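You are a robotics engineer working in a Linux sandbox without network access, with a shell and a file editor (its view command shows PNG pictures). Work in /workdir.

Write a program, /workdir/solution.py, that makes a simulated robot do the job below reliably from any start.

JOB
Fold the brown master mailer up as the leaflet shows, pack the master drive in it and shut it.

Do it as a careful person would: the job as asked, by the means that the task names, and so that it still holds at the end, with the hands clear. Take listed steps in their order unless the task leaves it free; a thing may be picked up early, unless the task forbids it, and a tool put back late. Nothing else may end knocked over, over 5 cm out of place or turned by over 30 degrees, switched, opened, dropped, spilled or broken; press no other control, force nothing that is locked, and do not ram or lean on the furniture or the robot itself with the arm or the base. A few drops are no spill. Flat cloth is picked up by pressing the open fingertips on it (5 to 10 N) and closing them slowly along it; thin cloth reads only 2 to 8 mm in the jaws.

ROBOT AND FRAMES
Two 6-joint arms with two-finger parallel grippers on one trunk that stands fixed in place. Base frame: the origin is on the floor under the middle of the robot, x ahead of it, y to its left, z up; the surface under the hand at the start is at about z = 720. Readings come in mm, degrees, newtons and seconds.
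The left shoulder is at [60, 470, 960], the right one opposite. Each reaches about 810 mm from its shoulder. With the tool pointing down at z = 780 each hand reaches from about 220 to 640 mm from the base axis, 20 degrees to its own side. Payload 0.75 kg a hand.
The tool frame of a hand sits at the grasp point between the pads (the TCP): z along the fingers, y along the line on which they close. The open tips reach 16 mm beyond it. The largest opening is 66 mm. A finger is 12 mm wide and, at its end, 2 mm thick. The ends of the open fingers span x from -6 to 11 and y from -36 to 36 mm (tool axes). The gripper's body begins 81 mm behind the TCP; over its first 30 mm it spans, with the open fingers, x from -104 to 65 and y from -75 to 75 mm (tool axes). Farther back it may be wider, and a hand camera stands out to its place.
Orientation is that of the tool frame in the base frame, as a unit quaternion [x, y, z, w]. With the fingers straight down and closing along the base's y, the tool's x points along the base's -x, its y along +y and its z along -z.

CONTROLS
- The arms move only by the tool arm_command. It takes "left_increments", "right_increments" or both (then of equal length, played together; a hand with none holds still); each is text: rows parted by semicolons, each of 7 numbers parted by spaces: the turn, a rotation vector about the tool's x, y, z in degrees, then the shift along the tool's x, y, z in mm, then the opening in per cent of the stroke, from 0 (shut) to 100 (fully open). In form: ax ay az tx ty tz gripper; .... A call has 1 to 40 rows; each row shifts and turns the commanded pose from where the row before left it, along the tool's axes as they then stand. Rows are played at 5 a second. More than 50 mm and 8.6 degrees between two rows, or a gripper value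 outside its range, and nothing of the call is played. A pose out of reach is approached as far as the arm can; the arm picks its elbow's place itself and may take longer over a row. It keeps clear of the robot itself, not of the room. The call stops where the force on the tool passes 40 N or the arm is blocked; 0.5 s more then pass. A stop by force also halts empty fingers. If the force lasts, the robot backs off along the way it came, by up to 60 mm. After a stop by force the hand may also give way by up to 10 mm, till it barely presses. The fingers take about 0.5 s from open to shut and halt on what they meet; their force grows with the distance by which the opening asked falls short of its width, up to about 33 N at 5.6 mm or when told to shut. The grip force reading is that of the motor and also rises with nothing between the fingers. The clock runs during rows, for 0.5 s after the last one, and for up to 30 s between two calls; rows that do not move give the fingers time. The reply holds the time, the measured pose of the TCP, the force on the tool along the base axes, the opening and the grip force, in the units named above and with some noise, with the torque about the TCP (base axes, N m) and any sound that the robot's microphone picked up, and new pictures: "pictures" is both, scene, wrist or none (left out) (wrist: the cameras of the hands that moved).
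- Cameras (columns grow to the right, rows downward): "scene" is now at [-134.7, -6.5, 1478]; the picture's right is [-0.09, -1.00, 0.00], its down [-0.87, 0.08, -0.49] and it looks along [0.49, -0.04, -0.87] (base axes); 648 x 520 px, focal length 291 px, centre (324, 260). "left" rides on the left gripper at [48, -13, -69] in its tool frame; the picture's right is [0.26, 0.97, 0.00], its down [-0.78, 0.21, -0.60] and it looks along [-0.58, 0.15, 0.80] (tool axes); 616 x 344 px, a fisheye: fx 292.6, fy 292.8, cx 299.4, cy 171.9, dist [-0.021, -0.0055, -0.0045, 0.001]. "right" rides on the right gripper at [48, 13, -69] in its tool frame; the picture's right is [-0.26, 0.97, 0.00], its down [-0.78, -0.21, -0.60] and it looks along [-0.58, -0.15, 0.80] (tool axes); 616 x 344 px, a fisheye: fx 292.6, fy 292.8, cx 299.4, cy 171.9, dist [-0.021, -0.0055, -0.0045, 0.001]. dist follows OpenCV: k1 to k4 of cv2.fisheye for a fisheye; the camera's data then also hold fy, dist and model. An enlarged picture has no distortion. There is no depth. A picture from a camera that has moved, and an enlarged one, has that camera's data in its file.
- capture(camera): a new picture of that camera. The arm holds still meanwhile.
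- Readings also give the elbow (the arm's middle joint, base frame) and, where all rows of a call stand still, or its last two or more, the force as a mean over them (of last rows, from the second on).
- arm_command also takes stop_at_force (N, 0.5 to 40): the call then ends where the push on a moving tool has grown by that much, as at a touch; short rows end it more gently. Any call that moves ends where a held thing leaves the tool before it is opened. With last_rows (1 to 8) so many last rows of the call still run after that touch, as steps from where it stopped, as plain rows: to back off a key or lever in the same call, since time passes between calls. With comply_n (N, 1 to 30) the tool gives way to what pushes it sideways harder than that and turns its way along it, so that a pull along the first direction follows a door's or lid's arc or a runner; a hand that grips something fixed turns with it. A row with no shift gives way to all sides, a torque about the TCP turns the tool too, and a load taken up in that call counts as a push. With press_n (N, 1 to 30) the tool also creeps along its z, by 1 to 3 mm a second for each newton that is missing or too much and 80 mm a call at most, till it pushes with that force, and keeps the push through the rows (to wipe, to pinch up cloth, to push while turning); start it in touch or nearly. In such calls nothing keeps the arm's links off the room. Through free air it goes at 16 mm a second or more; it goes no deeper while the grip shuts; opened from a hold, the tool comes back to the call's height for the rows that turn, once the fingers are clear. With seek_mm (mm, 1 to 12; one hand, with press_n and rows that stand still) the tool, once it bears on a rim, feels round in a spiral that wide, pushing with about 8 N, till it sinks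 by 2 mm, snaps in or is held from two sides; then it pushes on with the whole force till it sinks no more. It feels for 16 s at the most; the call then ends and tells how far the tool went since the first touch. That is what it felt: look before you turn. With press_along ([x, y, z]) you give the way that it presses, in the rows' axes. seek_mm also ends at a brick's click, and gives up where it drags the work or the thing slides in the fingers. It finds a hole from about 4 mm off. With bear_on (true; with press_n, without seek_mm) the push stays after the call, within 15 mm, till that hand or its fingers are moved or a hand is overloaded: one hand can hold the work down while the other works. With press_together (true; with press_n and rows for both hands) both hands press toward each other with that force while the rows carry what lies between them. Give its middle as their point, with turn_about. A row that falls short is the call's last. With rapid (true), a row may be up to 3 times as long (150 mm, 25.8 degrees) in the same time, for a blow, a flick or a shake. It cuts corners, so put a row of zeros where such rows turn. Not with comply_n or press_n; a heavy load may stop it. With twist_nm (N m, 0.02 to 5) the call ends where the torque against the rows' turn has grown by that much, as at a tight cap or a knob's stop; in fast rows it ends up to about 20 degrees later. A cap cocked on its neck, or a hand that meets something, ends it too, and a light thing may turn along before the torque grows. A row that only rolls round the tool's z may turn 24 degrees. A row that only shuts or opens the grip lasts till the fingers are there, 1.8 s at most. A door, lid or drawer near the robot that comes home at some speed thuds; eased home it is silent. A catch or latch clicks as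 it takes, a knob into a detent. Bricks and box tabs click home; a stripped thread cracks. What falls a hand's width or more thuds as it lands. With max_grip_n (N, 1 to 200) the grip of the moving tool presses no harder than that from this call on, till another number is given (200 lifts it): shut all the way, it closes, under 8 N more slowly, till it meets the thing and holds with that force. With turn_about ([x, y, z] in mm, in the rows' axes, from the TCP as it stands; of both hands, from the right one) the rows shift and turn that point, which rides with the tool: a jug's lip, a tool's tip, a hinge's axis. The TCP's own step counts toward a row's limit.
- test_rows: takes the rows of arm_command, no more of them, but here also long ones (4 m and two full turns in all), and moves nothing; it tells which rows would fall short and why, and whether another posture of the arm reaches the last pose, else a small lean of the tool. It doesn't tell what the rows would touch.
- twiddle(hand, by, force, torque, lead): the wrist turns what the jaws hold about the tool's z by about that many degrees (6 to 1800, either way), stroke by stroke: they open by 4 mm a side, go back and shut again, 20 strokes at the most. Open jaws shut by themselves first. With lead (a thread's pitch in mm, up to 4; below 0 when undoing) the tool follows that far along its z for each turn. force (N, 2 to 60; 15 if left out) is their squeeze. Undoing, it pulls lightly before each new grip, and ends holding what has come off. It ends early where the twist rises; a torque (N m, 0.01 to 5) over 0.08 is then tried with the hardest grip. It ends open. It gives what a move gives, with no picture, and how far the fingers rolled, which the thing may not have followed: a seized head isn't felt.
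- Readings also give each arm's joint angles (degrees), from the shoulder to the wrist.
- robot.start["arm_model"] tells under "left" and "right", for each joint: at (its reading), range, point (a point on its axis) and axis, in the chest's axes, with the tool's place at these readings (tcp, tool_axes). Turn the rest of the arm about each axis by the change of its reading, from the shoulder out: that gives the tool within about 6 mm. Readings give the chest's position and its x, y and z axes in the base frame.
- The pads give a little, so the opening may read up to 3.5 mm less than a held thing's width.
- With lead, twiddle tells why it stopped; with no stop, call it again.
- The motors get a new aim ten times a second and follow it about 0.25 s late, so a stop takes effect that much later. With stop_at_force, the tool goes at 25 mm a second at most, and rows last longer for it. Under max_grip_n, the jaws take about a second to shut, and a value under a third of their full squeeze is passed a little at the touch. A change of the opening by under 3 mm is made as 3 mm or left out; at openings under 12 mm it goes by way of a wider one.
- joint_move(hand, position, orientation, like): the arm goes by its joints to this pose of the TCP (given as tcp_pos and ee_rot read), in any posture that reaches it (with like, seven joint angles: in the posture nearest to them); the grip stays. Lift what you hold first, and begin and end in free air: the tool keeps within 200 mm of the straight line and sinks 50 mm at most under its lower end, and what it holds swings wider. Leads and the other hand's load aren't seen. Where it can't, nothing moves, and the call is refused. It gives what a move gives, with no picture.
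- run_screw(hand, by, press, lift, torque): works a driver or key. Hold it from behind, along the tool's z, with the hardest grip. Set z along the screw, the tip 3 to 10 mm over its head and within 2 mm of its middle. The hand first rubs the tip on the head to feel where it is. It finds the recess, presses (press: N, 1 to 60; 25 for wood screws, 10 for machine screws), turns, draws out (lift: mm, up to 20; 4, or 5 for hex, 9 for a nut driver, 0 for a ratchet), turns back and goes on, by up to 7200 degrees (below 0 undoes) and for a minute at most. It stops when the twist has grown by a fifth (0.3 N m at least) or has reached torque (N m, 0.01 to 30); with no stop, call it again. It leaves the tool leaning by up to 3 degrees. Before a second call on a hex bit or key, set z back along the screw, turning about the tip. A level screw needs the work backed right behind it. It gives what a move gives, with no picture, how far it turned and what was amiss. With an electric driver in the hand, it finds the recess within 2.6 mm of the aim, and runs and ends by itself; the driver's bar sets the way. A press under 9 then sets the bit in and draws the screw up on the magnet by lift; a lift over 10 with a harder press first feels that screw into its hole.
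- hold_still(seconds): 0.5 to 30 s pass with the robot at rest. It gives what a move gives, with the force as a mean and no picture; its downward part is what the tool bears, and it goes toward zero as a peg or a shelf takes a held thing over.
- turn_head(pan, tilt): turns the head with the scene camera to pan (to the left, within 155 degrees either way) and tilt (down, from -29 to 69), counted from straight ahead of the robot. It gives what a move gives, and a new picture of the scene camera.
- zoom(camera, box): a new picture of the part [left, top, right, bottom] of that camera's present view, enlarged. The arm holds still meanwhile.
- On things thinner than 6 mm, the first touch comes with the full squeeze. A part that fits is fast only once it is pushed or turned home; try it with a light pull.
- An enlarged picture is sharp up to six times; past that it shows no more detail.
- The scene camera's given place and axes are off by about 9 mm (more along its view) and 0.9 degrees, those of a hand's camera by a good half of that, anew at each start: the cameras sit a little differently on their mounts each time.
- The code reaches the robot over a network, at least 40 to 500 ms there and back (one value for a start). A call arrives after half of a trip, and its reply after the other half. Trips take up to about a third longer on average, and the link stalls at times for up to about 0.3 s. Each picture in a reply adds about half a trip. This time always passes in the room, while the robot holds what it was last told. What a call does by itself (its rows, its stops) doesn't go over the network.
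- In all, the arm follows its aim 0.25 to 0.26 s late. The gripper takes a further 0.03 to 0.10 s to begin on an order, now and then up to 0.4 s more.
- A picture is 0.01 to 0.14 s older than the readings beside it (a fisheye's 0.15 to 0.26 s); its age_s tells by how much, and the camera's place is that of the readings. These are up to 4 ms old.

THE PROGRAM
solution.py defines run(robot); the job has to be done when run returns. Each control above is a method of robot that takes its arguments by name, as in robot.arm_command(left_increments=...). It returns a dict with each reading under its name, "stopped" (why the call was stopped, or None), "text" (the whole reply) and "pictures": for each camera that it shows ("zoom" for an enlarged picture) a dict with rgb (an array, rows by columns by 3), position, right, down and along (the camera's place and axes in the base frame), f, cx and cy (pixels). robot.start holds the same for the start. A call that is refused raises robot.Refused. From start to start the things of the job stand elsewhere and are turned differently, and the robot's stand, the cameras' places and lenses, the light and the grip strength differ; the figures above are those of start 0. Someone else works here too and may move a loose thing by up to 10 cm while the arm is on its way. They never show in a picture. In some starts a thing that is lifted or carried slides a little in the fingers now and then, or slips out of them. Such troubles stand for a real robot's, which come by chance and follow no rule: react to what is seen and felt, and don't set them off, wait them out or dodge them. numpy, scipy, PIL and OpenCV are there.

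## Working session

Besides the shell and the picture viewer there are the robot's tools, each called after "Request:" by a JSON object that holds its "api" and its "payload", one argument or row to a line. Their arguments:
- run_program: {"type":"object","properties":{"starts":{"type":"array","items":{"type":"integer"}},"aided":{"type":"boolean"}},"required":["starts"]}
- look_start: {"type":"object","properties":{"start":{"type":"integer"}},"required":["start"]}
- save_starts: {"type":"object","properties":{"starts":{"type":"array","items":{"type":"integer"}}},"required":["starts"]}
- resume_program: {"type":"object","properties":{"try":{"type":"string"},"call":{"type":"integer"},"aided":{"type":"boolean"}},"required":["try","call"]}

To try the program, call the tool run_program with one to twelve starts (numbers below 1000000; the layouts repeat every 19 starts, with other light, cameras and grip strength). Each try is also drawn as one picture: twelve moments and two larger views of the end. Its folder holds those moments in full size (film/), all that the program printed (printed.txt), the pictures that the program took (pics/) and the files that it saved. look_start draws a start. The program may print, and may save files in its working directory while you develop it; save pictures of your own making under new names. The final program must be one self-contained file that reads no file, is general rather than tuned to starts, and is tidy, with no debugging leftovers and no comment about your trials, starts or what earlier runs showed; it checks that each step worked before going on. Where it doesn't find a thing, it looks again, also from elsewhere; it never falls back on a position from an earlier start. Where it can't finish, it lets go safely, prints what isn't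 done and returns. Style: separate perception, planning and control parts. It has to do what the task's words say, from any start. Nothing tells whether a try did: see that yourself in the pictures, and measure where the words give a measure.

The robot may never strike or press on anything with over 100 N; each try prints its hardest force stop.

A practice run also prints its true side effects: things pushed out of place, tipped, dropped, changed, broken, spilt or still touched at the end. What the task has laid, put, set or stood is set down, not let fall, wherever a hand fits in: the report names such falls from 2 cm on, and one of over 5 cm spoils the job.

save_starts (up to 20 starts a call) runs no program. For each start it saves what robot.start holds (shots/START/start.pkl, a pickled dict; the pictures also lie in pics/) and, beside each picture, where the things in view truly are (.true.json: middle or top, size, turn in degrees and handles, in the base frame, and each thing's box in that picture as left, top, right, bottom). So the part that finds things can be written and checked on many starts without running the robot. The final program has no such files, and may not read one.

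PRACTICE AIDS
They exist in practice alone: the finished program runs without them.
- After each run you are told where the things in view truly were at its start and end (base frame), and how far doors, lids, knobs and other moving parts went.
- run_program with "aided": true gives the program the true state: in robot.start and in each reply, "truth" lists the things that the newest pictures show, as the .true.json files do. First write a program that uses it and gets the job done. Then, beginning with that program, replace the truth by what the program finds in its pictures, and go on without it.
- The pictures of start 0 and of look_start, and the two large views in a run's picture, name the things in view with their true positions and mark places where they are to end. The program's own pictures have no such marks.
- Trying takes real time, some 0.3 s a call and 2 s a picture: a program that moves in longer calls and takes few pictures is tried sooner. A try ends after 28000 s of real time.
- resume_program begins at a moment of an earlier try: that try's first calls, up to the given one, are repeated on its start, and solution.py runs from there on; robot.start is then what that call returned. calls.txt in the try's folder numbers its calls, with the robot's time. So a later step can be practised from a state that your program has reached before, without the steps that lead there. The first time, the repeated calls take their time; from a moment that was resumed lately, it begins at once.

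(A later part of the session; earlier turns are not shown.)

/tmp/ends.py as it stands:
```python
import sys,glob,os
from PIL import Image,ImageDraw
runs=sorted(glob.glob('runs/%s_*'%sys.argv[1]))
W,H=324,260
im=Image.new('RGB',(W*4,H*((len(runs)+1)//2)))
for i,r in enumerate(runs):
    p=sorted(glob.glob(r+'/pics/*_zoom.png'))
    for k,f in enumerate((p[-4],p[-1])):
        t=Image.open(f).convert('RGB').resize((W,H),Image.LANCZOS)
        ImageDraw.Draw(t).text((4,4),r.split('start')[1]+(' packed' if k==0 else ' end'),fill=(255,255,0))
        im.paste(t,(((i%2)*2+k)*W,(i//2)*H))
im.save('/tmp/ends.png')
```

View /tmp/ends.png

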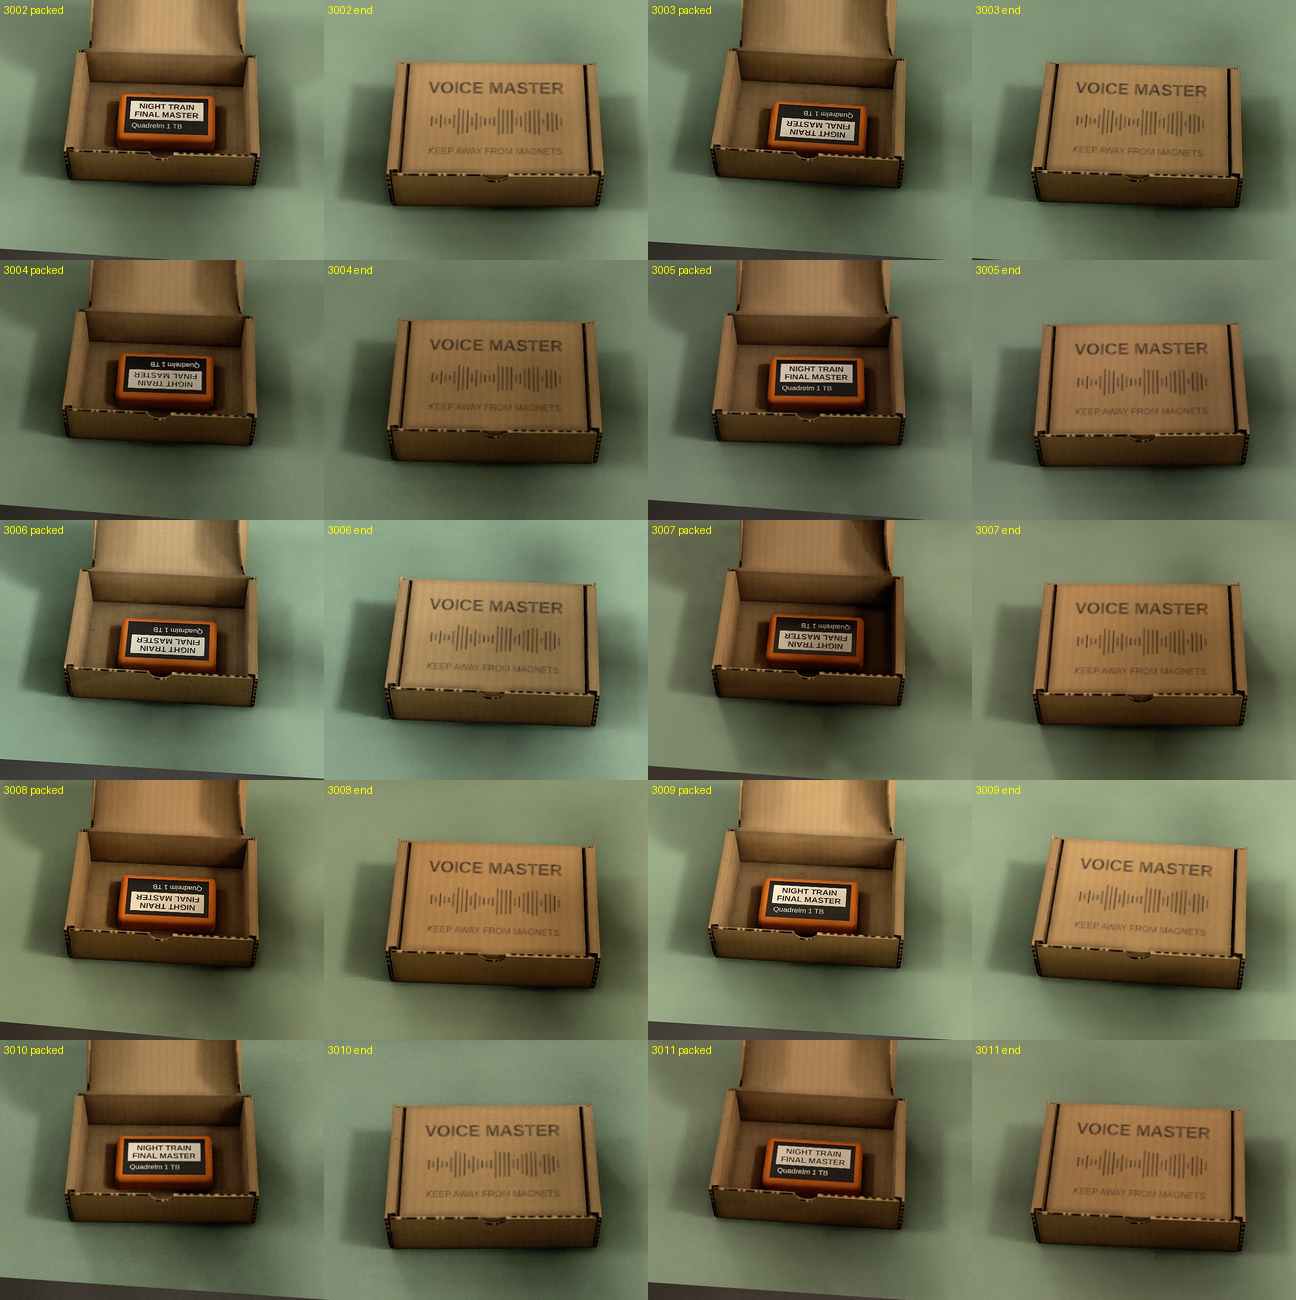

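Request:
{"api": "run_program", "payload": {
  "starts": [3012,3013,3014,3015,3016,3017,3018,3019,3020]
}}

```text
start 3012: the program ran to its end; ended at 781 s after 322 calls; force stops 1, the hardest at 43 N; side effects: none; picture: runs/058_start3012/film.png
truly, at the start (base frame, mm): brown master mailer middle [304.0, 232.0, 721.0], turned -86.0 degrees; master drive middle [319.0, -111.0, 730.0], turned -27.0 degrees; brown master mailer inside top [308.0, 232.0, 723.0], turned -86.0 degrees; brown master mailer right inner wall middle [317.0, 58.0, 721.0], turned to 0.0 degrees (shut 90.0, open 0.0); brown master mailer right wall top middle [315.0, 87.0, 721.0], turned to 0.0 degrees (shut 90.0, open 0.0); brown master mailer right outer wall middle [313.0, 117.0, 721.0], turned to -0.0 degrees (shut 90.0, open 0.0); brown master mailer right front ear middle [231.0, 117.0, 721.0], turned to -0.0 degrees (shut 90.0, open 0.0); brown master mailer right back ear middle [394.0, 128.0, 721.0], turned to 0.0 degrees (shut 90.0, open 0.0); brown master mailer front wall middle [222.0, 226.0, 721.0], turned to 0.0 degrees (shut 90.0, open 0.0); brown master mailer left back ear middle [378.0, 347.0, 721.0], turned to 0.0 degrees (shut 90.0, open 0.0); brown master mailer left inner wall middle [292.0, 406.0, 721.0], turned to 0.0 degrees (shut 90.0, open 0.0); brown master mailer left wall top middle [294.0, 376.0, 721.0], turned to 0.0 degrees (shut 90.0, open 0.0); brown master mailer left outer wall middle [296.0, 347.0, 721.0], turned to -0.0 degrees (shut 90.0, open 0.0); brown master mailer right lid wing middle [476.0, 148.0, 721.0], turned to 0.0 degrees (shut 90.0, open 0.0); brown master mailer back wall middle [387.0, 238.0, 721.0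], turned to -0.0 degrees (shut 90.0, open 0.0); brown master mailer left lid wing middle [463.0, 339.0, 721.0], turned to 0.0 degrees (shut 90.0, open 0.0)
truly, at the end (base frame, mm): brown master mailer middle [361.0, 48.0, 721.0], turned -88.0 degrees; master drive middle [366.0, 45.0, 733.0], turned -88.0 degrees; brown master mailer inside top [365.0, 49.0, 723.0], turned -88.0 degrees; microphone grille middle [270.0, -245.0, 753.0], turned -90.0 degrees; microphone capsule middle [360.0, -245.0, 745.0], turned -90.0 degrees; microphone sleeve middle [450.0, -245.0, 768.0], turned -90.0 degrees; valve microphone chassis middle [380.0, -385.0, 796.0], turned -90.0 degrees; brown master mailer left wall top middle [358.0, 134.0, 775.0], turned to 80.9 degrees (shut 90.0, open 0.0); brown master mailer left outer wall middle [358.0, 137.0, 748.0], turned to 89.5 degrees (shut 90.0, open 0.0); brown master mailer left front ear middle [326.0, 133.0, 747.0], turned to 89.5 degrees (shut 90.0, open 0.0); brown master mailer left inner wall middle [359.0, 130.0, 750.0], turned to 98.3 degrees (shut 90.0, open 0.0); brown master mailer right wall top middle [363.0, -37.0, 775.0], turned to 85.3 degrees (shut 90.0, open 0.0); brown master mailer left lid wing middle [359.0, 121.0, 753.0], turned to 102.0 degrees (shut 90.0, open 0.0); brown master mailer left back ear middle [390.0, 134.0, 746.0], turned to 89.5 degrees (shut 90.0, open 0.0); brown master mailer right front ear middle [331.0, -38.0, 747.0], turned to 89.5 degrees (shut 90.0, open 0.0); brown master mailer right outer wall middle [364.0, -40.0, 748.0], turned to 89.5 degrees (shut 90.0, open 0.0)
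truly, parts that move: brown master mailer right inner wall turns from 90 (shut) to 0 (open) degrees: 0 at the start, -7.2 to 94.3 on the way, 93.9 at the end; brown master mailer right wall top turns from 90 (shut) to 0 (open) degrees: 0 at the start, -9.7 to 99.1 on the way, 85.3 at the end; brown master mailer right outer wall turns from 90 (shut) to 0 (open) degrees: -0 at the start, -0.1 to 90.6 on the way, 89.5 at the end; brown master mailer right front ear turns from 90 (shut) to 0 (open) degrees: -0 at the start, -29.2 to 159.8 on the way, 89.5 at the end; brown master mailer right back ear turns from 90 (shut) to 0 (open) degrees: 0 at the start, -21.3 to 162.2 on the way, 89.5 at the end; brown master mailer front wall turns from 90 (shut) to 0 (open) degrees: 0 at the start, -0.1 to 148.9 on the way, 89.3 at the end; brown master mailer left back ear turns from 90 (shut) to 0 (open) degrees: 0 at the start, -42.9 to 165.4 on the way, 89.5 at the end; brown master mailer left inner wall turns from 90 (shut) to 0 (open) degrees: 0 at the start, 0 to 109.7 on the way, 98.3 at the end
raising the back wall: a move was stopped (stopped in row 12 (right hand): the force on the tool passed its limit at 43 N (the readings are from after the stop); the commanded pose is now the measured one)
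packing the drive: the drive has moved
The mailer is folded, packed and shut.

start 3013: the program ran to its end; ended at 583 s after 239 calls; force stops 0; side effects: none; picture: runs/058_start3013/film.png
truly, at the start (base frame, mm): brown master mailer middle [286.0, 143.0, 721.0], turned -82.0 degrees; master drive middle [261.0, -158.0, 730.0], turned -126.0 degrees; brown master mailer inside top [290.0, 144.0, 723.0], turned -82.0 degrees; brown master mailer right inner wall middle [310.0, -29.0, 721.0], turned to 0.0 degrees (shut 90.0, open 0.0); brown master mailer right wall top middle [306.0, 0.0, 721.0], turned to 0.0 degrees (shut 90.0, open 0.0); brown master mailer right outer wall middle [302.0, 29.0, 721.0], turned to -0.0 degrees (shut 90.0, open 0.0); brown master mailer right back ear middle [382.0, 46.0, 721.0], turned to 0.0 degrees (shut 90.0, open 0.0); brown master mailer left back ear middle [351.0, 263.0, 721.0], turned to 0.0 degrees (shut 90.0, open 0.0); brown master mailer right front ear middle [220.0, 23.0, 721.0], turned to -0.0 degrees (shut 90.0, open 0.0); brown master mailer left outer wall middle [270.0, 257.0, 721.0], turned to -0.0 degrees (shut 90.0, open 0.0); brown master mailer back wall middle [368.0, 155.0, 721.0], turned to -0.0 degrees (shut 90.0, open 0.0); brown master mailer left wall top middle [266.0, 287.0, 721.0], turned to 0.0 degrees (shut 90.0, open 0.0); brown master mailer left lid wing middle [436.0, 262.0, 721.0], turned to 0.0 degrees (shut 90.0, open 0.0); brown master mailer right lid wing middle [463.0, 71.0, 721.0], turned to 0.0 degrees (shut 90.0, open 0.0); brown master mailer left inner wall middle [261.0, 316.0, 721.0], turned to 0.0 degrees (shut 90.0, open 0.0); brown master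 mailer lid middle [449.0, 166.0, 721.0], turned to -0.0 degrees (shut 90.0, open 0.0)
truly, at the end (base frame, mm): brown master mailer middle [360.0, 41.0, 721.0], turned -86.0 degrees; master drive middle [361.0, 39.0, 733.0], turned -86.0 degrees; brown master mailer inside top [364.0, 41.0, 723.0], turned -86.0 degrees; microphone grille middle [270.0, -295.0, 753.0], turned -90.0 degrees; microphone capsule middle [360.0, -295.0, 745.0], turned -90.0 degrees; microphone sleeve middle [450.0, -295.0, 768.0], turned -90.0 degrees; brown master mailer left wall top middle [354.0, 126.0, 775.0], turned to 80.3 degrees (shut 90.0, open 0.0); valve microphone chassis middle [380.0, -435.0, 796.0], turned -90.0 degrees; brown master mailer left outer wall middle [353.0, 129.0, 748.0], turned to 89.6 degrees (shut 90.0, open 0.0); brown master mailer left front ear middle [322.0, 124.0, 747.0], turned to 89.5 degrees (shut 90.0, open 0.0); brown master mailer right wall top middle [366.0, -44.0, 775.0], turned to 80.4 degrees (shut 90.0, open 0.0); brown master mailer left inner wall middle [354.0, 122.0, 750.0], turned to 98.8 degrees (shut 90.0, open 0.0); brown master mailer left lid wing middle [354.0, 115.0, 753.0], turned to 98.7 degrees (shut 90.0, open 0.0); brown master mailer left back ear middle [385.0, 128.0, 746.0], turned to 89.5 degrees (shut 90.0, open 0.0); brown master mailer right front ear middle [334.0, -46.0, 747.0], turned to 89.5 degrees (shut 90.0, open 0.0); brown master mailer right outer wall middle [367.0, -47.0, 748.0], turned to 89.5 degrees (shut 90.0, open 0.0)
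truly, parts that move: brown master mailer right inner wall turns from 90 (shut) to 0 (open) degrees: 0 at the start, -6.8 to 100.2 on the way, 98.7 at the end; brown master mailer right wall top turns from 90 (shut) to 0 (open) degrees: 0 at the start, -9.2 to 98.6 on the way, 80.4 at the end; brown master mailer right outer wall turns from 90 (shut) to 0 (open) degrees: -0 at the start, -0.1 to 90.6 on the way, 89.5 at the end; brown master mailer right back ear turns from 90 (shut) to 0 (open) degrees: 0 at the start, -18.4 to 162.6 on the way, 89.5 at the end; brown master mailer left back ear turns from 90 (shut) to 0 (open) degrees: 0 at the start, -39.7 to 161 on the way, 89.5 at the end; brown master mailer right front ear turns from 90 (shut) to 0 (open) degrees: -0 at the start, -26.7 to 172 on the way, 89.5 at the end; brown master mailer left outer wall turns from 90 (shut) to 0 (open) degrees: -0 at the start, -0.1 to 90.5 on the way, 89.6 at the end; brown master mailer back wall turns from 90 (shut) to 0 (open) degrees: -0 at the start, -0.1 to 151.2 on the way, 91.4 at the end
The mailer is folded, packed and shut.

start 3014: the program ran to its end; ended at 578 s after 225 calls; force stops 0; side effects: none; picture: runs/058_start3014/film.png
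truly, at the start (base frame, mm): brown master mailer middle [315.0, 104.0, 721.0], turned -88.0 degrees; master drive middle [510.0, -174.0, 730.0], turned -57.0 degrees; brown master mailer inside top [319.0, 104.0, 723.0], turned -88.0 degrees; brown master mailer left lid wing middle [477.0, 207.0, 721.0], turned to 0.0 degrees (shut 90.0, open 0.0); brown master mailer left back ear middle [392.0, 217.0, 721.0], turned to 0.0 degrees (shut 90.0, open 0.0); brown master mailer left wall top middle [309.0, 249.0, 721.0], turned to 0.0 degrees (shut 90.0, open 0.0); brown master mailer left outer wall middle [310.0, 219.0, 721.0], turned to -0.0 degrees (shut 90.0, open 0.0); brown master mailer left inner wall middle [308.0, 278.0, 721.0], turned to 0.0 degrees (shut 90.0, open 0.0); brown master mailer right inner wall middle [322.0, -70.0, 721.0], turned to 0.0 degrees (shut 90.0, open 0.0); brown master mailer right wall top middle [321.0, -41.0, 721.0], turned to 0.0 degrees (shut 90.0, open 0.0); brown master mailer lid middle [479.0, 111.0, 721.0], turned to -0.0 degrees (shut 90.0, open 0.0); brown master mailer right outer wall middle [320.0, -11.0, 721.0], turned to -0.0 degrees (shut 90.0, open 0.0); brown master mailer back wall middle [398.0, 107.0, 721.0], turned to -0.0 degrees (shut 90.0, open 0.0); brown master mailer right back ear middle [401.0, -2.0, 721.0], turned to 0.0 degrees (shut 90.0, open 0.0); brown master mailer tuck flap middle [557.0, 114.0, 721.0], turned to -0.0 degrees (shut 90.0, open 0.0); brown master mailer right front ear middle [238.0, -9.0, 721.0], turned to -0.0 degrees (shut 90.0, open 0.0)
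truly, at the end (base frame, mm): brown master mailer middle [353.0, 47.0, 721.0], turned -87.0 degrees; master drive middle [352.0, 43.0, 733.0], turned -87.0 degrees; brown master mailer inside top [357.0, 48.0, 723.0], turned -87.0 degrees; microphone grille middle [270.0, -345.0, 753.0], turned -90.0 degrees; microphone capsule middle [360.0, -345.0, 745.0], turned -90.0 degrees; microphone sleeve middle [450.0, -345.0, 768.0], turned -90.0 degrees; brown master mailer left wall top middle [348.0, 132.0, 775.0], turned to 79.0 degrees (shut 90.0, open 0.0); brown master mailer left outer wall middle [348.0, 136.0, 748.0], turned to 89.6 degrees (shut 90.0, open 0.0); brown master mailer left front ear middle [316.0, 131.0, 747.0], turned to 89.5 degrees (shut 90.0, open 0.0); brown master mailer left inner wall middle [348.0, 129.0, 750.0], turned to 100.1 degrees (shut 90.0, open 0.0); brown master mailer left lid wing middle [349.0, 121.0, 753.0], turned to 98.8 degrees (shut 90.0, open 0.0); brown master mailer left back ear middle [379.0, 134.0, 746.0], turned to 89.5 degrees (shut 90.0, open 0.0); brown master mailer right wall top middle [357.0, -38.0, 775.0], turned to 81.0 degrees (shut 90.0, open 0.0); valve microphone chassis middle [380.0, -485.0, 796.0], turned -90.0 degrees; brown master mailer right front ear middle [325.0, -39.0, 747.0], turned to 89.5 degrees (shut 90.0, open 0.0); brown master mailer right outer wall middle [357.0, -41.0, 748.0], turned to 89.5 degrees (shut 90.0, open 0.0)
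truly, parts that move: brown master mailer left lid wing turns from 90 (shut) to 0 (open) degrees: 0 at the start, -33.5 to 172 on the way, 98.8 at the end; brown master mailer left back ear turns from 90 (shut) to 0 (open) degrees: 0 at the start, -34.8 to 164 on the way, 89.5 at the end; brown master mailer left wall top turns from 90 (shut) to 0 (open) degrees: 0 at the start, 0 to 99.5 on the way, 79 at the end; brown master mailer left outer wall turns from 90 (shut) to 0 (open) degrees: -0 at the start, -0.1 to 90.5 on the way, 89.6 at the end; brown master mailer left inner wall turns from 90 (shut) to 0 (open) degrees: 0 at the start, 0 to 101.1 on the way, 100.1 at the end; brown master mailer right inner wall turns from 90 (shut) to 0 (open) degrees: 0 at the start, -5 to 99.9 on the way, 98.1 at the end; brown master mailer right wall top turns from 90 (shut) to 0 (open) degrees: 0 at the start, -6.9 to 98.2 on the way, 81 at the end; brown master mailer lid turns from 90 (shut) to 0 (open) degrees: -0 at the start, -75.9 to 91.2 on the way, 91.2 at the end
The mailer is folded, packed and shut.

start 3015: the program ran to its end; ended at 608 s after 241 calls; force stops 0; side effects: none; picture: runs/058_start3015/film.png
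truly, at the start (base frame, mm): brown master mailer middle [279.0, 140.0, 721.0], turned -82.0 degrees; master drive middle [510.0, -91.0, 730.0], turned -94.0 degrees; brown master mailer inside top [283.0, 141.0, 723.0], turned -82.0 degrees; brown master mailer left lid wing middle [429.0, 259.0, 721.0], turned to 0.0 degrees (shut 90.0, open 0.0); brown master mailer left back ear middle [344.0, 260.0, 721.0], turned to 0.0 degrees (shut 90.0, open 0.0); brown master mailer lid middle [442.0, 164.0, 721.0], turned to -0.0 degrees (shut 90.0, open 0.0); brown master mailer back wall middle [361.0, 152.0, 721.0], turned to -0.0 degrees (shut 90.0, open 0.0); brown master mailer tuck flap middle [519.0, 174.0, 721.0], turned to -0.0 degrees (shut 90.0, open 0.0); brown master mailer left outer wall middle [263.0, 254.0, 721.0], turned to -0.0 degrees (shut 90.0, open 0.0); brown master mailer left wall top middle [259.0, 284.0, 721.0], turned to 0.0 degrees (shut 90.0, open 0.0); brown master mailer left inner wall middle [254.0, 313.0, 721.0], turned to 0.0 degrees (shut 90.0, open 0.0); brown master mailer right inner wall middle [304.0, -32.0, 721.0], turned to 0.0 degrees (shut 90.0, open 0.0); brown master mailer right wall top middle [300.0, -3.0, 721.0], turned to 0.0 degrees (shut 90.0, open 0.0); brown master mailer right lid wing middle [457.0, 68.0, 721.0], turned to 0.0 degrees (shut 90.0, open 0.0); brown master mailer right outer wall middle [295.0, 26.0, 721.0], turned to -0.0 degrees (shut 90.0, open 0.0); brown master mailer right front ear middle [214.0, 20.0, 721.0], turned to -0.0 degrees (shut 90.0, open 0.0)
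truly, at the end (base frame, mm): brown master mailer middle [360.0, 49.0, 721.0], turned -87.0 degrees; master drive middle [363.0, 47.0, 733.0], turned -87.0 degrees; brown master mailer inside top [364.0, 49.0, 723.0], turned -87.0 degrees; microphone grille middle [270.0, -345.0, 753.0], turned -90.0 degrees; microphone capsule middle [360.0, -345.0, 745.0], turned -90.0 degrees; microphone sleeve middle [450.0, -345.0, 768.0], turned -90.0 degrees; brown master mailer left wall top middle [355.0, 134.0, 775.0], turned to 78.5 degrees (shut 90.0, open 0.0); brown master mailer left outer wall middle [355.0, 137.0, 748.0], turned to 89.6 degrees (shut 90.0, open 0.0); brown master mailer left front ear middle [323.0, 132.0, 747.0], turned to 89.5 degrees (shut 90.0, open 0.0); brown master mailer left inner wall middle [355.0, 130.0, 750.0], turned to 100.5 degrees (shut 90.0, open 0.0); brown master mailer left lid wing middle [355.0, 123.0, 753.0], turned to 98.9 degrees (shut 90.0, open 0.0); brown master mailer left back ear middle [386.0, 136.0, 746.0], turned to 89.5 degrees (shut 90.0, open 0.0); brown master mailer right wall top middle [364.0, -36.0, 775.0], turned to 81.5 degrees (shut 90.0, open 0.0); brown master mailer right front ear middle [332.0, -38.0, 747.0], turned to 89.5 degrees (shut 90.0, open 0.0); brown master mailer right outer wall middle [364.0, -39.0, 748.0], turned to 89.5 degrees (shut 90.0, open 0.0); valve microphone chassis middle [380.0, -485.0, 796.0], turned -90.0 degrees
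truly, parts that move: brown master mailer left lid wing turns from 90 (shut) to 0 (open) degrees: 0 at the start, -34.9 to 172 on the way, 98.9 at the end; brown master mailer left back ear turns from 90 (shut) to 0 (open) degrees: 0 at the start, -42.1 to 162.8 on the way, 89.5 at the end; brown master mailer lid turns from 90 (shut) to 0 (open) degrees: -0 at the start, -75.4 to 91 on the way, 91 at the end; brown master mailer back wall turns from 90 (shut) to 0 (open) degrees: -0 at the start, -0.1 to 92.4 on the way, 91.4 at the end; brown master mailer tuck flap turns from 90 (shut) to 0 (open) degrees: -0 at the start, -0 to 118 on the way, 88.5 at the end; brown master mailer left outer wall turns from 90 (shut) to 0 (open) degrees: -0 at the start, -0 to 90.5 on the way, 89.6 at the end; brown master mailer left wall top turns from 90 (shut) to 0 (open) degrees: 0 at the start, 0 to 99.5 on the way, 78.5 at the end; brown master mailer left inner wall turns from 90 (shut) to 0 (open) degrees: 0 at the start, 0 to 110.7 on the way, 100.5 at the end
The mailer is folded, packed and shut.

start 3016: the program ran to its end; ended at 656 s after 292 calls; force stops 0; side effects: none; picture: runs/058_start3016/film.png
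truly, at the start (base frame, mm): brown master mailer middle [320.0, -19.0, 721.0], turned -83.0 degrees; master drive middle [305.0, -287.0, 730.0], turned -85.0 degrees; brown master mailer inside top [324.0, -19.0, 723.0], turned -83.0 degrees; brown master mailer left outer wall middle [307.0, 95.0, 721.0], turned to -0.0 degrees (shut 90.0, open 0.0); brown master mailer left back ear middle [388.0, 99.0, 721.0], turned to 0.0 degrees (shut 90.0, open 0.0); brown master mailer left wall top middle [303.0, 125.0, 721.0], turned to 0.0 degrees (shut 90.0, open 0.0); brown master mailer back wall middle [403.0, -10.0, 721.0], turned to -0.0 degrees (shut 90.0, open 0.0); brown master mailer left inner wall middle [300.0, 154.0, 721.0], turned to 0.0 degrees (shut 90.0, open 0.0); brown master mailer left front ear middle [226.0, 80.0, 721.0], turned to -0.0 degrees (shut 90.0, open 0.0); brown master mailer left lid wing middle [473.0, 96.0, 721.0], turned to 0.0 degrees (shut 90.0, open 0.0); brown master mailer front wall middle [238.0, -29.0, 721.0], turned to 0.0 degrees (shut 90.0, open 0.0); brown master mailer lid middle [483.0, 0.0, 721.0], turned to -0.0 degrees (shut 90.0, open 0.0); brown master mailer right inner wall middle [340.0, -192.0, 721.0], turned to 0.0 degrees (shut 90.0, open 0.0); microphone sleeve middle [450.0, -445.0, 768.0], turned -90.0 degrees; brown master mailer right wall top middle [337.0, -163.0, 721.0], turned to 0.0 degrees (shut 90.0, open 0.0); brown master mailer right outer wall middle [333.0, -133.0, 721.0], turned to -0.0 degrees (shut 90.0, open 0.0)
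truly, at the end (base frame, mm): brown master mailer middle [350.0, 116.0, 721.0], turned -31.0 degrees; master drive middle [355.0, 117.0, 733.0], turned -31.0 degrees; brown master mailer inside top [352.0, 119.0, 723.0], turned -31.0 degrees; brown master mailer left lid wing middle [303.0, 181.0, 828.0], turned to 101.8 degrees (shut 90.0, open 0.0); brown master mailer tuck flap middle [362.0, 136.0, 892.0], turned to 63.1 degrees (shut 90.0, open 0.0); brown master mailer lid middle [376.0, 160.0, 829.0], turned to 6.7 degrees (shut 90.0, open 0.0); brown master mailer left wall top middle [276.0, 159.0, 775.0], turned to 79.3 degrees (shut 90.0, open 0.0); brown master mailer left back ear middle [293.0, 187.0, 747.0], turned to 89.5 degrees (shut 90.0, open 0.0); brown master mailer left outer wall middle [274.0, 161.0, 748.0], turned to 89.6 degrees (shut 90.0, open 0.0); brown master mailer left inner wall middle [280.0, 157.0, 750.0], turned to 99.8 degrees (shut 90.0, open 0.0); microphone grille middle [270.0, -445.0, 753.0], turned -90.0 degrees; brown master mailer back wall middle [379.0, 165.0, 748.0], turned to 89.5 degrees (shut 90.0, open 0.0); brown master mailer right lid wing middle [429.0, 106.0, 828.0], turned to 101.2 degrees (shut 90.0, open 0.0); brown master mailer left front ear middle [260.0, 132.0, 747.0], turned to 89.5 degrees (shut 90.0, open 0.0); microphone capsule middle [360.0, -445.0, 745.0], turned -90.0 degrees; microphone sleeve middle [450.0, -445.0, 768.0], turned -90.0 degrees
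truly, parts that move: brown master mailer left outer wall turns from 90 (shut) to 0 (open) degrees: -0 at the start, -0.1 to 90.5 on the way, 89.6 at the end; brown master mailer left back ear turns from 90 (shut) to 0 (open) degrees: 0 at the start, -45.2 to 169.2 on the way, 89.5 at the end; brown master mailer left wall top turns from 90 (shut) to 0 (open) degrees: 0 at the start, 0 to 99.4 on the way, 79.3 at the end; brown master mailer back wall turns from 90 (shut) to 0 (open) degrees: -0 at the start, -0.1 to 92.4 on the way, 89.5 at the end; brown master mailer left inner wall turns from 90 (shut) to 0 (open) degrees: 0 at the start, 0 to 100.9 on the way, 99.8 at the end; brown master mailer left front ear turns from 90 (shut) to 0 (open) degrees: -0 at the start, -28.2 to 158.6 on the way, 89.5 at the end; brown master mailer left lid wing turns from 90 (shut) to 0 (open) degrees: 0 at the start, -33.9 to 172 on the way, 101.8 at the end; brown master mailer front wall turns from 90 (shut) to 0 (open) degrees: 0 at the start, -0.1 to 148.6 on the way, 90.1 at the end
shutting the lid: a move was stopped (stopped in row 4 (right hand): the held thing left the tool; the commanded pose is now the measured one)
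shutting the lid: the right hand cannot reach [365. 107. 783.]
shutting the lid: the left hand cannot reach [177. 185. 850.]
shutting the lid: the left hand cannot reach [177. 185. 850.]
Not done: shutting the lid

start 3017: the program ran to its end; ended at 654 s after 247 calls; force stops 0; side effects: none; picture: runs/058_start3017/film.png
truly, at the start (base frame, mm): brown master mailer middle [290.0, 245.0, 721.0], turned -53.0 degrees; master drive middle [440.0, 25.0, 730.0], turned 52.0 degrees; brown master mailer inside top [293.0, 247.0, 723.0], turned -53.0 degrees; brown master mailer right front ear middle [290.0, 108.0, 721.0], turned to -0.0 degrees (shut 90.0, open 0.0); brown master mailer right inner wall middle [394.0, 105.0, 721.0], turned to 0.0 degrees (shut 90.0, open 0.0); brown master mailer right wall top middle [377.0, 129.0, 721.0], turned to 0.0 degrees (shut 90.0, open 0.0); brown master mailer right outer wall middle [359.0, 153.0, 721.0], turned to -0.0 degrees (shut 90.0, open 0.0); brown master mailer front wall middle [224.0, 195.0, 721.0], turned to 0.0 degrees (shut 90.0, open 0.0); brown master mailer left lid wing middle [365.0, 421.0, 721.0], turned to 0.0 degrees (shut 90.0, open 0.0); brown master mailer left back ear middle [290.0, 382.0, 721.0], turned to 0.0 degrees (shut 90.0, open 0.0); brown master mailer right back ear middle [421.0, 206.0, 721.0], turned to 0.0 degrees (shut 90.0, open 0.0); brown master mailer lid middle [422.0, 343.0, 721.0], turned to -0.0 degrees (shut 90.0, open 0.0); brown master mailer tuck flap middle [484.0, 389.0, 721.0], turned to -0.0 degrees (shut 90.0, open 0.0); microphone grille middle [220.0, -245.0, 753.0], turned -90.0 degrees; brown master mailer back wall middle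 [357.0, 294.0, 721.0], turned to -0.0 degrees (shut 90.0, open 0.0); microphone capsule middle [310.0, -245.0, 745.0], turned -90.0 degrees
truly, at the end (base frame, mm): brown master mailer middle [357.0, 59.0, 721.0], turned -87.0 degrees; master drive middle [362.0, 51.0, 733.0], turned 93.0 degrees; brown master mailer inside top [361.0, 59.0, 723.0], turned -87.0 degrees; microphone sleeve middle [400.0, -245.0, 768.0], turned -90.0 degrees; microphone grille middle [220.0, -245.0, 753.0], turned -90.0 degrees; microphone capsule middle [310.0, -245.0, 745.0], turned -90.0 degrees; valve microphone chassis middle [330.0, -385.0, 796.0], turned -90.0 degrees; brown master mailer left wall top middle [352.0, 144.0, 775.0], turned to 79.2 degrees (shut 90.0, open 0.0); brown master mailer left outer wall middle [352.0, 147.0, 748.0], turned to 89.6 degrees (shut 90.0, open 0.0); brown master mailer left front ear middle [320.0, 142.0, 747.0], turned to 89.5 degrees (shut 90.0, open 0.0); brown master mailer left inner wall middle [353.0, 140.0, 750.0], turned to 99.9 degrees (shut 90.0, open 0.0); brown master mailer left lid wing middle [353.0, 132.0, 753.0], turned to 99.5 degrees (shut 90.0, open 0.0); brown master mailer left back ear middle [384.0, 146.0, 746.0], turned to 89.5 degrees (shut 90.0, open 0.0); brown master mailer right wall top middle [362.0, -26.0, 775.0], turned to 81.0 degrees (shut 90.0, open 0.0); brown master mailer right front ear middle [330.0, -28.0, 747.0], turned to 89.5 degrees (shut 90.0, open 0.0); brown master mailer right outer wall middle [363.0, -30.0, 748.0], turned to 89.5 degrees (shut 90.0, open 0.0)
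truly, parts that move: brown master mailer right front ear turns from 90 (shut) to 0 (open) degrees: -0 at the start, -25.4 to 172 on the way, 89.5 at the end; brown master mailer right inner wall turns from 90 (shut) to 0 (open) degrees: 0 at the start, -6.7 to 99.7 on the way, 98.1 at the end; brown master mailer right wall top turns from 90 (shut) to 0 (open) degrees: 0 at the start, -9.2 to 98.7 on the way, 81 at the end; brown master mailer right outer wall turns from 90 (shut) to 0 (open) degrees: -0 at the start, -0 to 90.6 on the way, 89.5 at the end; brown master mailer front wall turns from 90 (shut) to 0 (open) degrees: 0 at the start, 0 to 147.2 on the way, 89.2 at the end; brown master mailer left lid wing turns from 90 (shut) to 0 (open) degrees: 0 at the start, -34.2 to 172 on the way, 99.5 at the end; brown master mailer left back ear turns from 90 (shut) to 0 (open) degrees: 0 at the start, -36.1 to 162.3 on the way, 89.5 at the end; brown master mailer right back ear turns from 90 (shut) to 0 (open) degrees: 0 at the start, -17 to 167 on the way, 89.5 at the end
The mailer is folded, packed and shut.

start 3018: the program ran to its end; ended at 593 s after 247 calls; force stops 0; side effects: none; picture: runs/058_start3018/film.png
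truly, at the start (base frame, mm): brown master mailer middle [307.0, 159.0, 721.0], turned -63.0 degrees; master drive middle [294.0, -136.0, 730.0], turned -26.0 degrees; brown master mailer inside top [311.0, 161.0, 723.0], turned -63.0 degrees; brown master mailer right front ear middle [285.0, 24.0, 721.0], turned to -0.0 degrees (shut 90.0, open 0.0); brown master mailer right inner wall middle [387.0, 4.0, 721.0], turned to 0.0 degrees (shut 90.0, open 0.0); brown master mailer right wall top middle [373.0, 30.0, 721.0], turned to 0.0 degrees (shut 90.0, open 0.0); brown master mailer right outer wall middle [360.0, 57.0, 721.0], turned to -0.0 degrees (shut 90.0, open 0.0); brown master mailer front wall middle [234.0, 121.0, 721.0], turned to 0.0 degrees (shut 90.0, open 0.0); microphone grille middle [220.0, -295.0, 753.0], turned -90.0 degrees; brown master mailer left lid wing middle [411.0, 321.0, 721.0], turned to 0.0 degrees (shut 90.0, open 0.0); brown master mailer right back ear middle [430.0, 99.0, 721.0], turned to 0.0 degrees (shut 90.0, open 0.0); microphone capsule middle [310.0, -295.0, 745.0], turned -90.0 degrees; microphone sleeve middle [400.0, -295.0, 768.0], turned -90.0 degrees; brown master mailer left back ear middle [330.0, 294.0, 721.0], turned to 0.0 degrees (shut 90.0, open 0.0); brown master mailer lid middle [453.0, 234.0, 721.0], turned to -0.0 degrees (shut 90.0, open 0.0); brown master mailer tuck flap middle [523.0, 270.0, 721.0], turned to -0.0 degrees (shut 90.0, open 0.0)
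truly, at the end (base frame, mm): brown master mailer middle [353.0, 52.0, 721.0], turned -83.0 degrees; brown master mailer inside top [357.0, 53.0, 723.0], turned -83.0 degrees; microphone sleeve middle [400.0, -295.0, 768.0], turned -90.0 degrees; microphone grille middle [220.0, -295.0, 753.0], turned -90.0 degrees; microphone capsule middle [310.0, -295.0, 745.0], turned -90.0 degrees; brown master mailer left wall top middle [343.0, 137.0, 775.0], turned to 80.2 degrees (shut 90.0, open 0.0); valve microphone chassis middle [330.0, -435.0, 796.0], turned -90.0 degrees; brown master mailer left outer wall middle [343.0, 140.0, 748.0], turned to 89.6 degrees (shut 90.0, open 0.0); brown master mailer left inner wall middle [344.0, 133.0, 750.0], turned to 98.9 degrees (shut 90.0, open 0.0); brown master mailer left front ear middle [311.0, 133.0, 747.0], turned to 89.5 degrees (shut 90.0, open 0.0); brown master mailer left back ear middle [374.0, 141.0, 746.0], turned to 89.5 degrees (shut 90.0, open 0.0); brown master mailer left lid wing middle [345.0, 125.0, 753.0], turned to 102.1 degrees (shut 90.0, open 0.0); brown master mailer right wall top middle [364.0, -32.0, 775.0], turned to 81.1 degrees (shut 90.0, open 0.0); brown master mailer right front ear middle [332.0, -36.0, 747.0], turned to 89.5 degrees (shut 90.0, open 0.0); brown master mailer right outer wall middle [364.0, -35.0, 748.0], turned to 89.5 degrees (shut 90.0, open 0.0); brown master mailer right inner wall middle [363.0, -28.0, 750.0], turned to 98.1 degrees (shut 90.0, open 0.0)
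truly, parts that move: brown master mailer right front ear turns from 90 (shut) to 0 (open) degrees: -0 at the start, -27.6 to 172 on the way, 89.5 at the end; brown master mailer right inner wall turns from 90 (shut) to 0 (open) degrees: 0 at the start, -5.7 to 99.1 on the way, 98.1 at the end; brown master mailer right wall top turns from 90 (shut) to 0 (open) degrees: 0 at the start, -8.1 to 90.8 on the way, 81.1 at the end; brown master mailer right outer wall turns from 90 (shut) to 0 (open) degrees: -0 at the start, -0 to 90.6 on the way, 89.5 at the end; brown master mailer front wall turns from 90 (shut) to 0 (open) degrees: 0 at the start, -0.1 to 148 on the way, 89.2 at the end; brown master mailer left lid wing turns from 90 (shut) to 0 (open) degrees: 0 at the start, -31.4 to 172 on the way, 102.1 at the end; brown master mailer right back ear turns from 90 (shut) to 0 (open) degrees: 0 at the start, -9.3 to 163.7 on the way, 89.5 at the end; brown master mailer left back ear turns from 90 (shut) to 0 (open) degrees: 0 at the start, -21.9 to 158.9 on the way, 89.5 at the end
The mailer is folded, packed and shut.

start 3019: the program ran to its end; ended at 666 s after 271 calls; force stops 1, the hardest at 40 N; side effects: none; picture: runs/058_start3019/film.png
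truly, at the start (base frame, mm): brown master mailer middle [249.0, 205.0, 721.0], turned -124.0 degrees; master drive middle [384.0, -76.0, 730.0], turned -141.0 degrees; brown master mailer inside top [252.0, 203.0, 723.0], turned -124.0 degrees; brown master mailer right lid wing middle [333.0, 33.0, 721.0], turned to 0.0 degrees (shut 90.0, open 0.0); brown master mailer right back ear middle [256.0, 69.0, 721.0], turned to 0.0 degrees (shut 90.0, open 0.0); brown master mailer right wall top middle [168.0, 85.0, 721.0], turned to 0.0 degrees (shut 90.0, open 0.0); brown master mailer right outer wall middle [185.0, 109.0, 721.0], turned to -0.0 degrees (shut 90.0, open 0.0); brown master mailer right inner wall middle [152.0, 60.0, 721.0], turned to 0.0 degrees (shut 90.0, open 0.0); brown master mailer lid middle [386.0, 114.0, 721.0], turned to -0.0 degrees (shut 90.0, open 0.0); brown master mailer back wall middle [318.0, 159.0, 721.0], turned to -0.0 degrees (shut 90.0, open 0.0); brown master mailer tuck flap middle [450.0, 71.0, 721.0], turned to -0.0 degrees (shut 90.0, open 0.0); brown master mailer left inner wall middle [345.0, 350.0, 721.0], turned to 0.0 degrees (shut 90.0, open 0.0); brown master mailer left wall top middle [329.0, 326.0, 721.0], turned to 0.0 degrees (shut 90.0, open 0.0); brown master mailer left front ear middle [242.0, 342.0, 721.0], turned to -0.0 degrees (shut 90.0, open 0.0); brown master mailer left outer wall middle [313.0, 301.0, 721.0], turned to -0.0 degrees (shut 90.0, open 0.0); brown master mailer left lid wing middle [440.0, 193.0, 721.0], turned to 0.0 degrees (shut 90.0, open 0.0)
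truly, at the end (base frame, mm): brown master mailer middle [334.0, 43.0, 721.0], turned -88.0 degrees; master drive middle [340.0, 45.0, 733.0], turned -88.0 degrees; brown master mailer inside top [338.0, 43.0, 723.0], turned -88.0 degrees; microphone grille middle [220.0, -295.0, 753.0], turned -90.0 degrees; microphone sleeve middle [400.0, -295.0, 768.0], turned -90.0 degrees; microphone capsule middle [310.0, -295.0, 745.0], turned -90.0 degrees; brown master mailer left wall top middle [331.0, 128.0, 775.0], turned to 79.6 degrees (shut 90.0, open 0.0); valve microphone chassis middle [330.0, -435.0, 796.0], turned -90.0 degrees; brown master mailer right wall top middle [337.0, -42.0, 775.0], turned to 80.6 degrees (shut 90.0, open 0.0); brown master mailer left outer wall middle [330.0, 131.0, 748.0], turned to 89.6 degrees (shut 90.0, open 0.0); brown master mailer left front ear middle [298.0, 127.0, 747.0], turned to 89.5 degrees (shut 90.0, open 0.0); brown master mailer left inner wall middle [331.0, 124.0, 750.0], turned to 99.5 degrees (shut 90.0, open 0.0); brown master mailer left lid wing middle [331.0, 117.0, 753.0], turned to 99.5 degrees (shut 90.0, open 0.0); brown master mailer left back ear middle [362.0, 129.0, 746.0], turned to 89.5 degrees (shut 90.0, open 0.0); brown master mailer right outer wall middle [337.0, -45.0, 748.0], turned to 89.5 degrees (shut 90.0, open 0.0); brown master mailer right front ear middle [305.0, -43.0, 747.0], turned to 89.5 degrees (shut 90.0, open 0.0)
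truly, parts that move: brown master mailer right lid wing turns from 90 (shut) to 0 (open) degrees: 0 at the start, -0.3 to 172 on the way, 99.4 at the end; brown master mailer right back ear turns from 90 (shut) to 0 (open) degrees: 0 at the start, -17.7 to 159.7 on the way, 89.5 at the end; brown master mailer right wall top turns from 90 (shut) to 0 (open) degrees: 0 at the start, -7.8 to 98.3 on the way, 80.6 at the end; brown master mailer right outer wall turns from 90 (shut) to 0 (open) degrees: -0 at the start, -0 to 90.6 on the way, 89.5 at the end; brown master mailer right inner wall turns from 90 (shut) to 0 (open) degrees: 0 at the start, -5.5 to 100.2 on the way, 98.5 at the end; brown master mailer lid turns from 90 (shut) to 0 (open) degrees: -0 at the start, -76.6 to 91 on the way, 91 at the end; brown master mailer back wall turns from 90 (shut) to 0 (open) degrees: -0 at the start, -0.2 to 150.7 on the way, 91.4 at the end; brown master mailer tuck flap turns from 90 (shut) to 0 (open) degrees: -0 at the start, -0.3 to 117.5 on the way, 88.5 at the end
laying the blank out: a move was stopped (stopped in row 13 (left hand): the force on the tool passed its limit at 40 N (the readings are from after the stop); the commanded pose is now the measured one)
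The mailer is folded, packed and shut.

start 3020: the program ran to its end; ended at 639 s after 266 calls; force stops 0; side effects: none; picture: runs/058_start3020/film.png
truly, at the start (base frame, mm): brown master mailer middle [339.0, 217.0, 721.0], turned -109.0 degrees; master drive middle [331.0, -109.0, 730.0], turned -55.0 degrees; brown master mailer inside top [343.0, 215.0, 723.0], turned -109.0 degrees; brown master mailer right inner wall middle [284.0, 52.0, 721.0], turned to 0.0 degrees (shut 90.0, open 0.0); brown master mailer right wall top middle [293.0, 79.0, 721.0], turned to 0.0 degrees (shut 90.0, open 0.0); brown master mailer right outer wall middle [303.0, 108.0, 721.0], turned to -0.0 degrees (shut 90.0, open 0.0); brown master mailer right back ear middle [382.0, 87.0, 721.0], turned to 0.0 degrees (shut 90.0, open 0.0); brown master mailer right front ear middle [227.0, 139.0, 721.0], turned to -0.0 degrees (shut 90.0, open 0.0); brown master mailer right lid wing middle [466.0, 73.0, 721.0], turned to 0.0 degrees (shut 90.0, open 0.0); microphone grille middle [270.0, -245.0, 753.0], turned -90.0 degrees; brown master mailer left inner wall middle [395.0, 382.0, 721.0], turned to 0.0 degrees (shut 90.0, open 0.0); brown master mailer back wall middle [418.0, 190.0, 721.0], turned to -0.0 degrees (shut 90.0, open 0.0); brown master mailer left wall top middle [385.0, 354.0, 721.0], turned to 0.0 degrees (shut 90.0, open 0.0); brown master mailer left outer wall middle [376.0, 326.0, 721.0], turned to -0.0 degrees (shut 90.0, open 0.0); brown master mailer left front ear middle [297.0, 347.0, 721.0], turned to -0.0 degrees (shut 90.0, open 0.0); brown master mailer front wall middle [261.0, 243.0, 721.0], turned to 0.0 degrees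 (shut 90.0, open 0.0)
truly, at the end (base frame, mm): brown master mailer middle [349.0, 49.0, 721.0], turned -88.0 degrees; master drive middle [347.0, 48.0, 733.0], turned -88.0 degrees; brown master mailer inside top [353.0, 50.0, 723.0], turned -88.0 degrees; microphone grille middle [270.0, -245.0, 753.0], turned -90.0 degrees; microphone capsule middle [360.0, -245.0, 745.0], turned -90.0 degrees; microphone sleeve middle [450.0, -245.0, 768.0], turned -90.0 degrees; valve microphone chassis middle [380.0, -385.0, 796.0], turned -90.0 degrees; brown master mailer left wall top middle [346.0, 135.0, 775.0], turned to 81.0 degrees (shut 90.0, open 0.0); brown master mailer left outer wall middle [346.0, 138.0, 748.0], turned to 89.5 degrees (shut 90.0, open 0.0); brown master mailer left front ear middle [314.0, 133.0, 747.0], turned to 89.5 degrees (shut 90.0, open 0.0); brown master mailer right wall top middle [353.0, -36.0, 775.0], turned to 81.7 degrees (shut 90.0, open 0.0); brown master mailer left inner wall middle [346.0, 131.0, 750.0], turned to 98.2 degrees (shut 90.0, open 0.0); brown master mailer left lid wing middle [347.0, 122.0, 753.0], turned to 102.0 degrees (shut 90.0, open 0.0); brown master mailer left back ear middle [377.0, 136.0, 746.0], turned to 89.5 degrees (shut 90.0, open 0.0); brown master mailer right front ear middle [321.0, -37.0, 747.0], turned to 89.5 degrees (shut 90.0, open 0.0); brown master mailer right outer wall middle [353.0, -39.0, 748.0], turned to 89.5 degrees (shut 90.0, open 0.0)
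truly, parts that move: brown master mailer right inner wall turns from 90 (shut) to 0 (open) degrees: 0 at the start, -6 to 99.6 on the way, 97.4 at the end; brown master mailer right wall top turns from 90 (shut) to 0 (open) degrees: 0 at the start, -8.1 to 96.9 on the way, 81.7 at the end; brown master mailer right outer wall turns from 90 (shut) to 0 (open) degrees: -0 at the start, -0.1 to 90.5 on the way, 89.5 at the end; brown master mailer right back ear turns from 90 (shut) to 0 (open) degrees: 0 at the start, -14.1 to 159.9 on the way, 89.5 at the end; brown master mailer right front ear turns from 90 (shut) to 0 (open) degrees: -0 at the start, -18 to 150.5 on the way, 89.5 at the end; brown master mailer right lid wing turns from 90 (shut) to 0 (open) degrees: 0 at the start, -0.2 to 172 on the way, 102.1 at the end; brown master mailer left inner wall turns from 90 (shut) to 0 (open) degrees: 0 at the start, 0 to 99.9 on the way, 98.2 at the end; brown master mailer back wall turns from 90 (shut) to 0 (open) degrees: -0 at the start, -0.1 to 148.9 on the way, 90.9 at the end
folding the left ears in: the back ear does not stay in
The mailer is folded, packed and shut.
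```

```bash
cd /workdir; python3 /tmp/ends.py 058; ls runs/058_start3016; tail -75 runs/058_start3016/calls.txt | cut -c1-220; ls runs/058_start3016/pics | tail -40 | grep png
```

```text
calls.txt
film
film.png
pics
printed.txt
solution.py
218 522.4 s arm_command
219 522.5 s zoom
220 526.5 s arm_command
221 528.5 s arm_command
222 531.5 s arm_command
223 536.9 s arm_command
224 537.0 s zoom
225 537.3 s zoom
226 542.7 s arm_command
227 542.8 s zoom
228 545.0 s arm_command
229 552.9 s arm_command
230 557.3 s arm_command
231 557.4 s zoom
232 560.2 s arm_command
233 562.6 s arm_command
234 564.3 s arm_command
235 565.1 s joint_move
236 566.3 s arm_command
237 567.9 s arm_command
238 569.9 s arm_command
239 573.9 s arm_command
240 574.7 s joint_move
241 576.5 s arm_command
242 578.1 s arm_command
243 580.1 s arm_command
244 583.8 s arm_command
245 583.9 s zoom
246 584.3 s zoom
247 584.5 s zoom
248 589.1 s arm_command
249 589.2 s zoom
250 589.5 s zoom
251 589.7 s zoom
252 592.0 s arm_command
253 595.5 s arm_command
254 599.9 s arm_command
255 600.0 s zoom
256 600.3 s zoom
257 600.5 s zoom
258 603.3 s arm_command
259 605.7 s arm_command
260 612.9 s arm_command
261 614.9 s arm_command
262 616.5 s arm_command
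263 618.1 s arm_command
264 621.9 s arm_command
265 623.5 s arm_command
266 625.1 s arm_command
267 627.5 s arm_command
268 634.5 s arm_command
269 634.6 s zoom
270 635.0 s zoom
271 635.2 s zoom
272 636.3 s arm_command
273 637.5 s arm_command
274 639.1 s arm_command
275 639.9 s arm_command
276 640.9 s arm_command
277 642.0 s arm_command
278 643.6 s arm_command
279 644.4 s arm_command
280 645.4 s arm_command
281 645.5 s zoom
282 645.9 s zoom
283 646.1 s zoom
284 647.1 s arm_command
285 648.3 s arm_command
286 649.9 s arm_command
287 650.7 s arm_command
288 651.7 s arm_command
289 652.9 s arm_command
290 654.6 s arm_command
291 655.4 s arm_command
292 656.4 s arm_command
261_zoom.png
267_zoom.png
268_zoom.png
270_zoom.png
274_zoom.png
289_zoom.png
290_zoom.png
291_zoom.png
293_zoom.png
294_zoom.png
295_zoom.png
300_zoom.png
301_zoom.png
302_zoom.png
315_zoom.png
316_zoom.png
317_zoom.png
327_zoom.png
328_zoom.png
329_zoom.png
```

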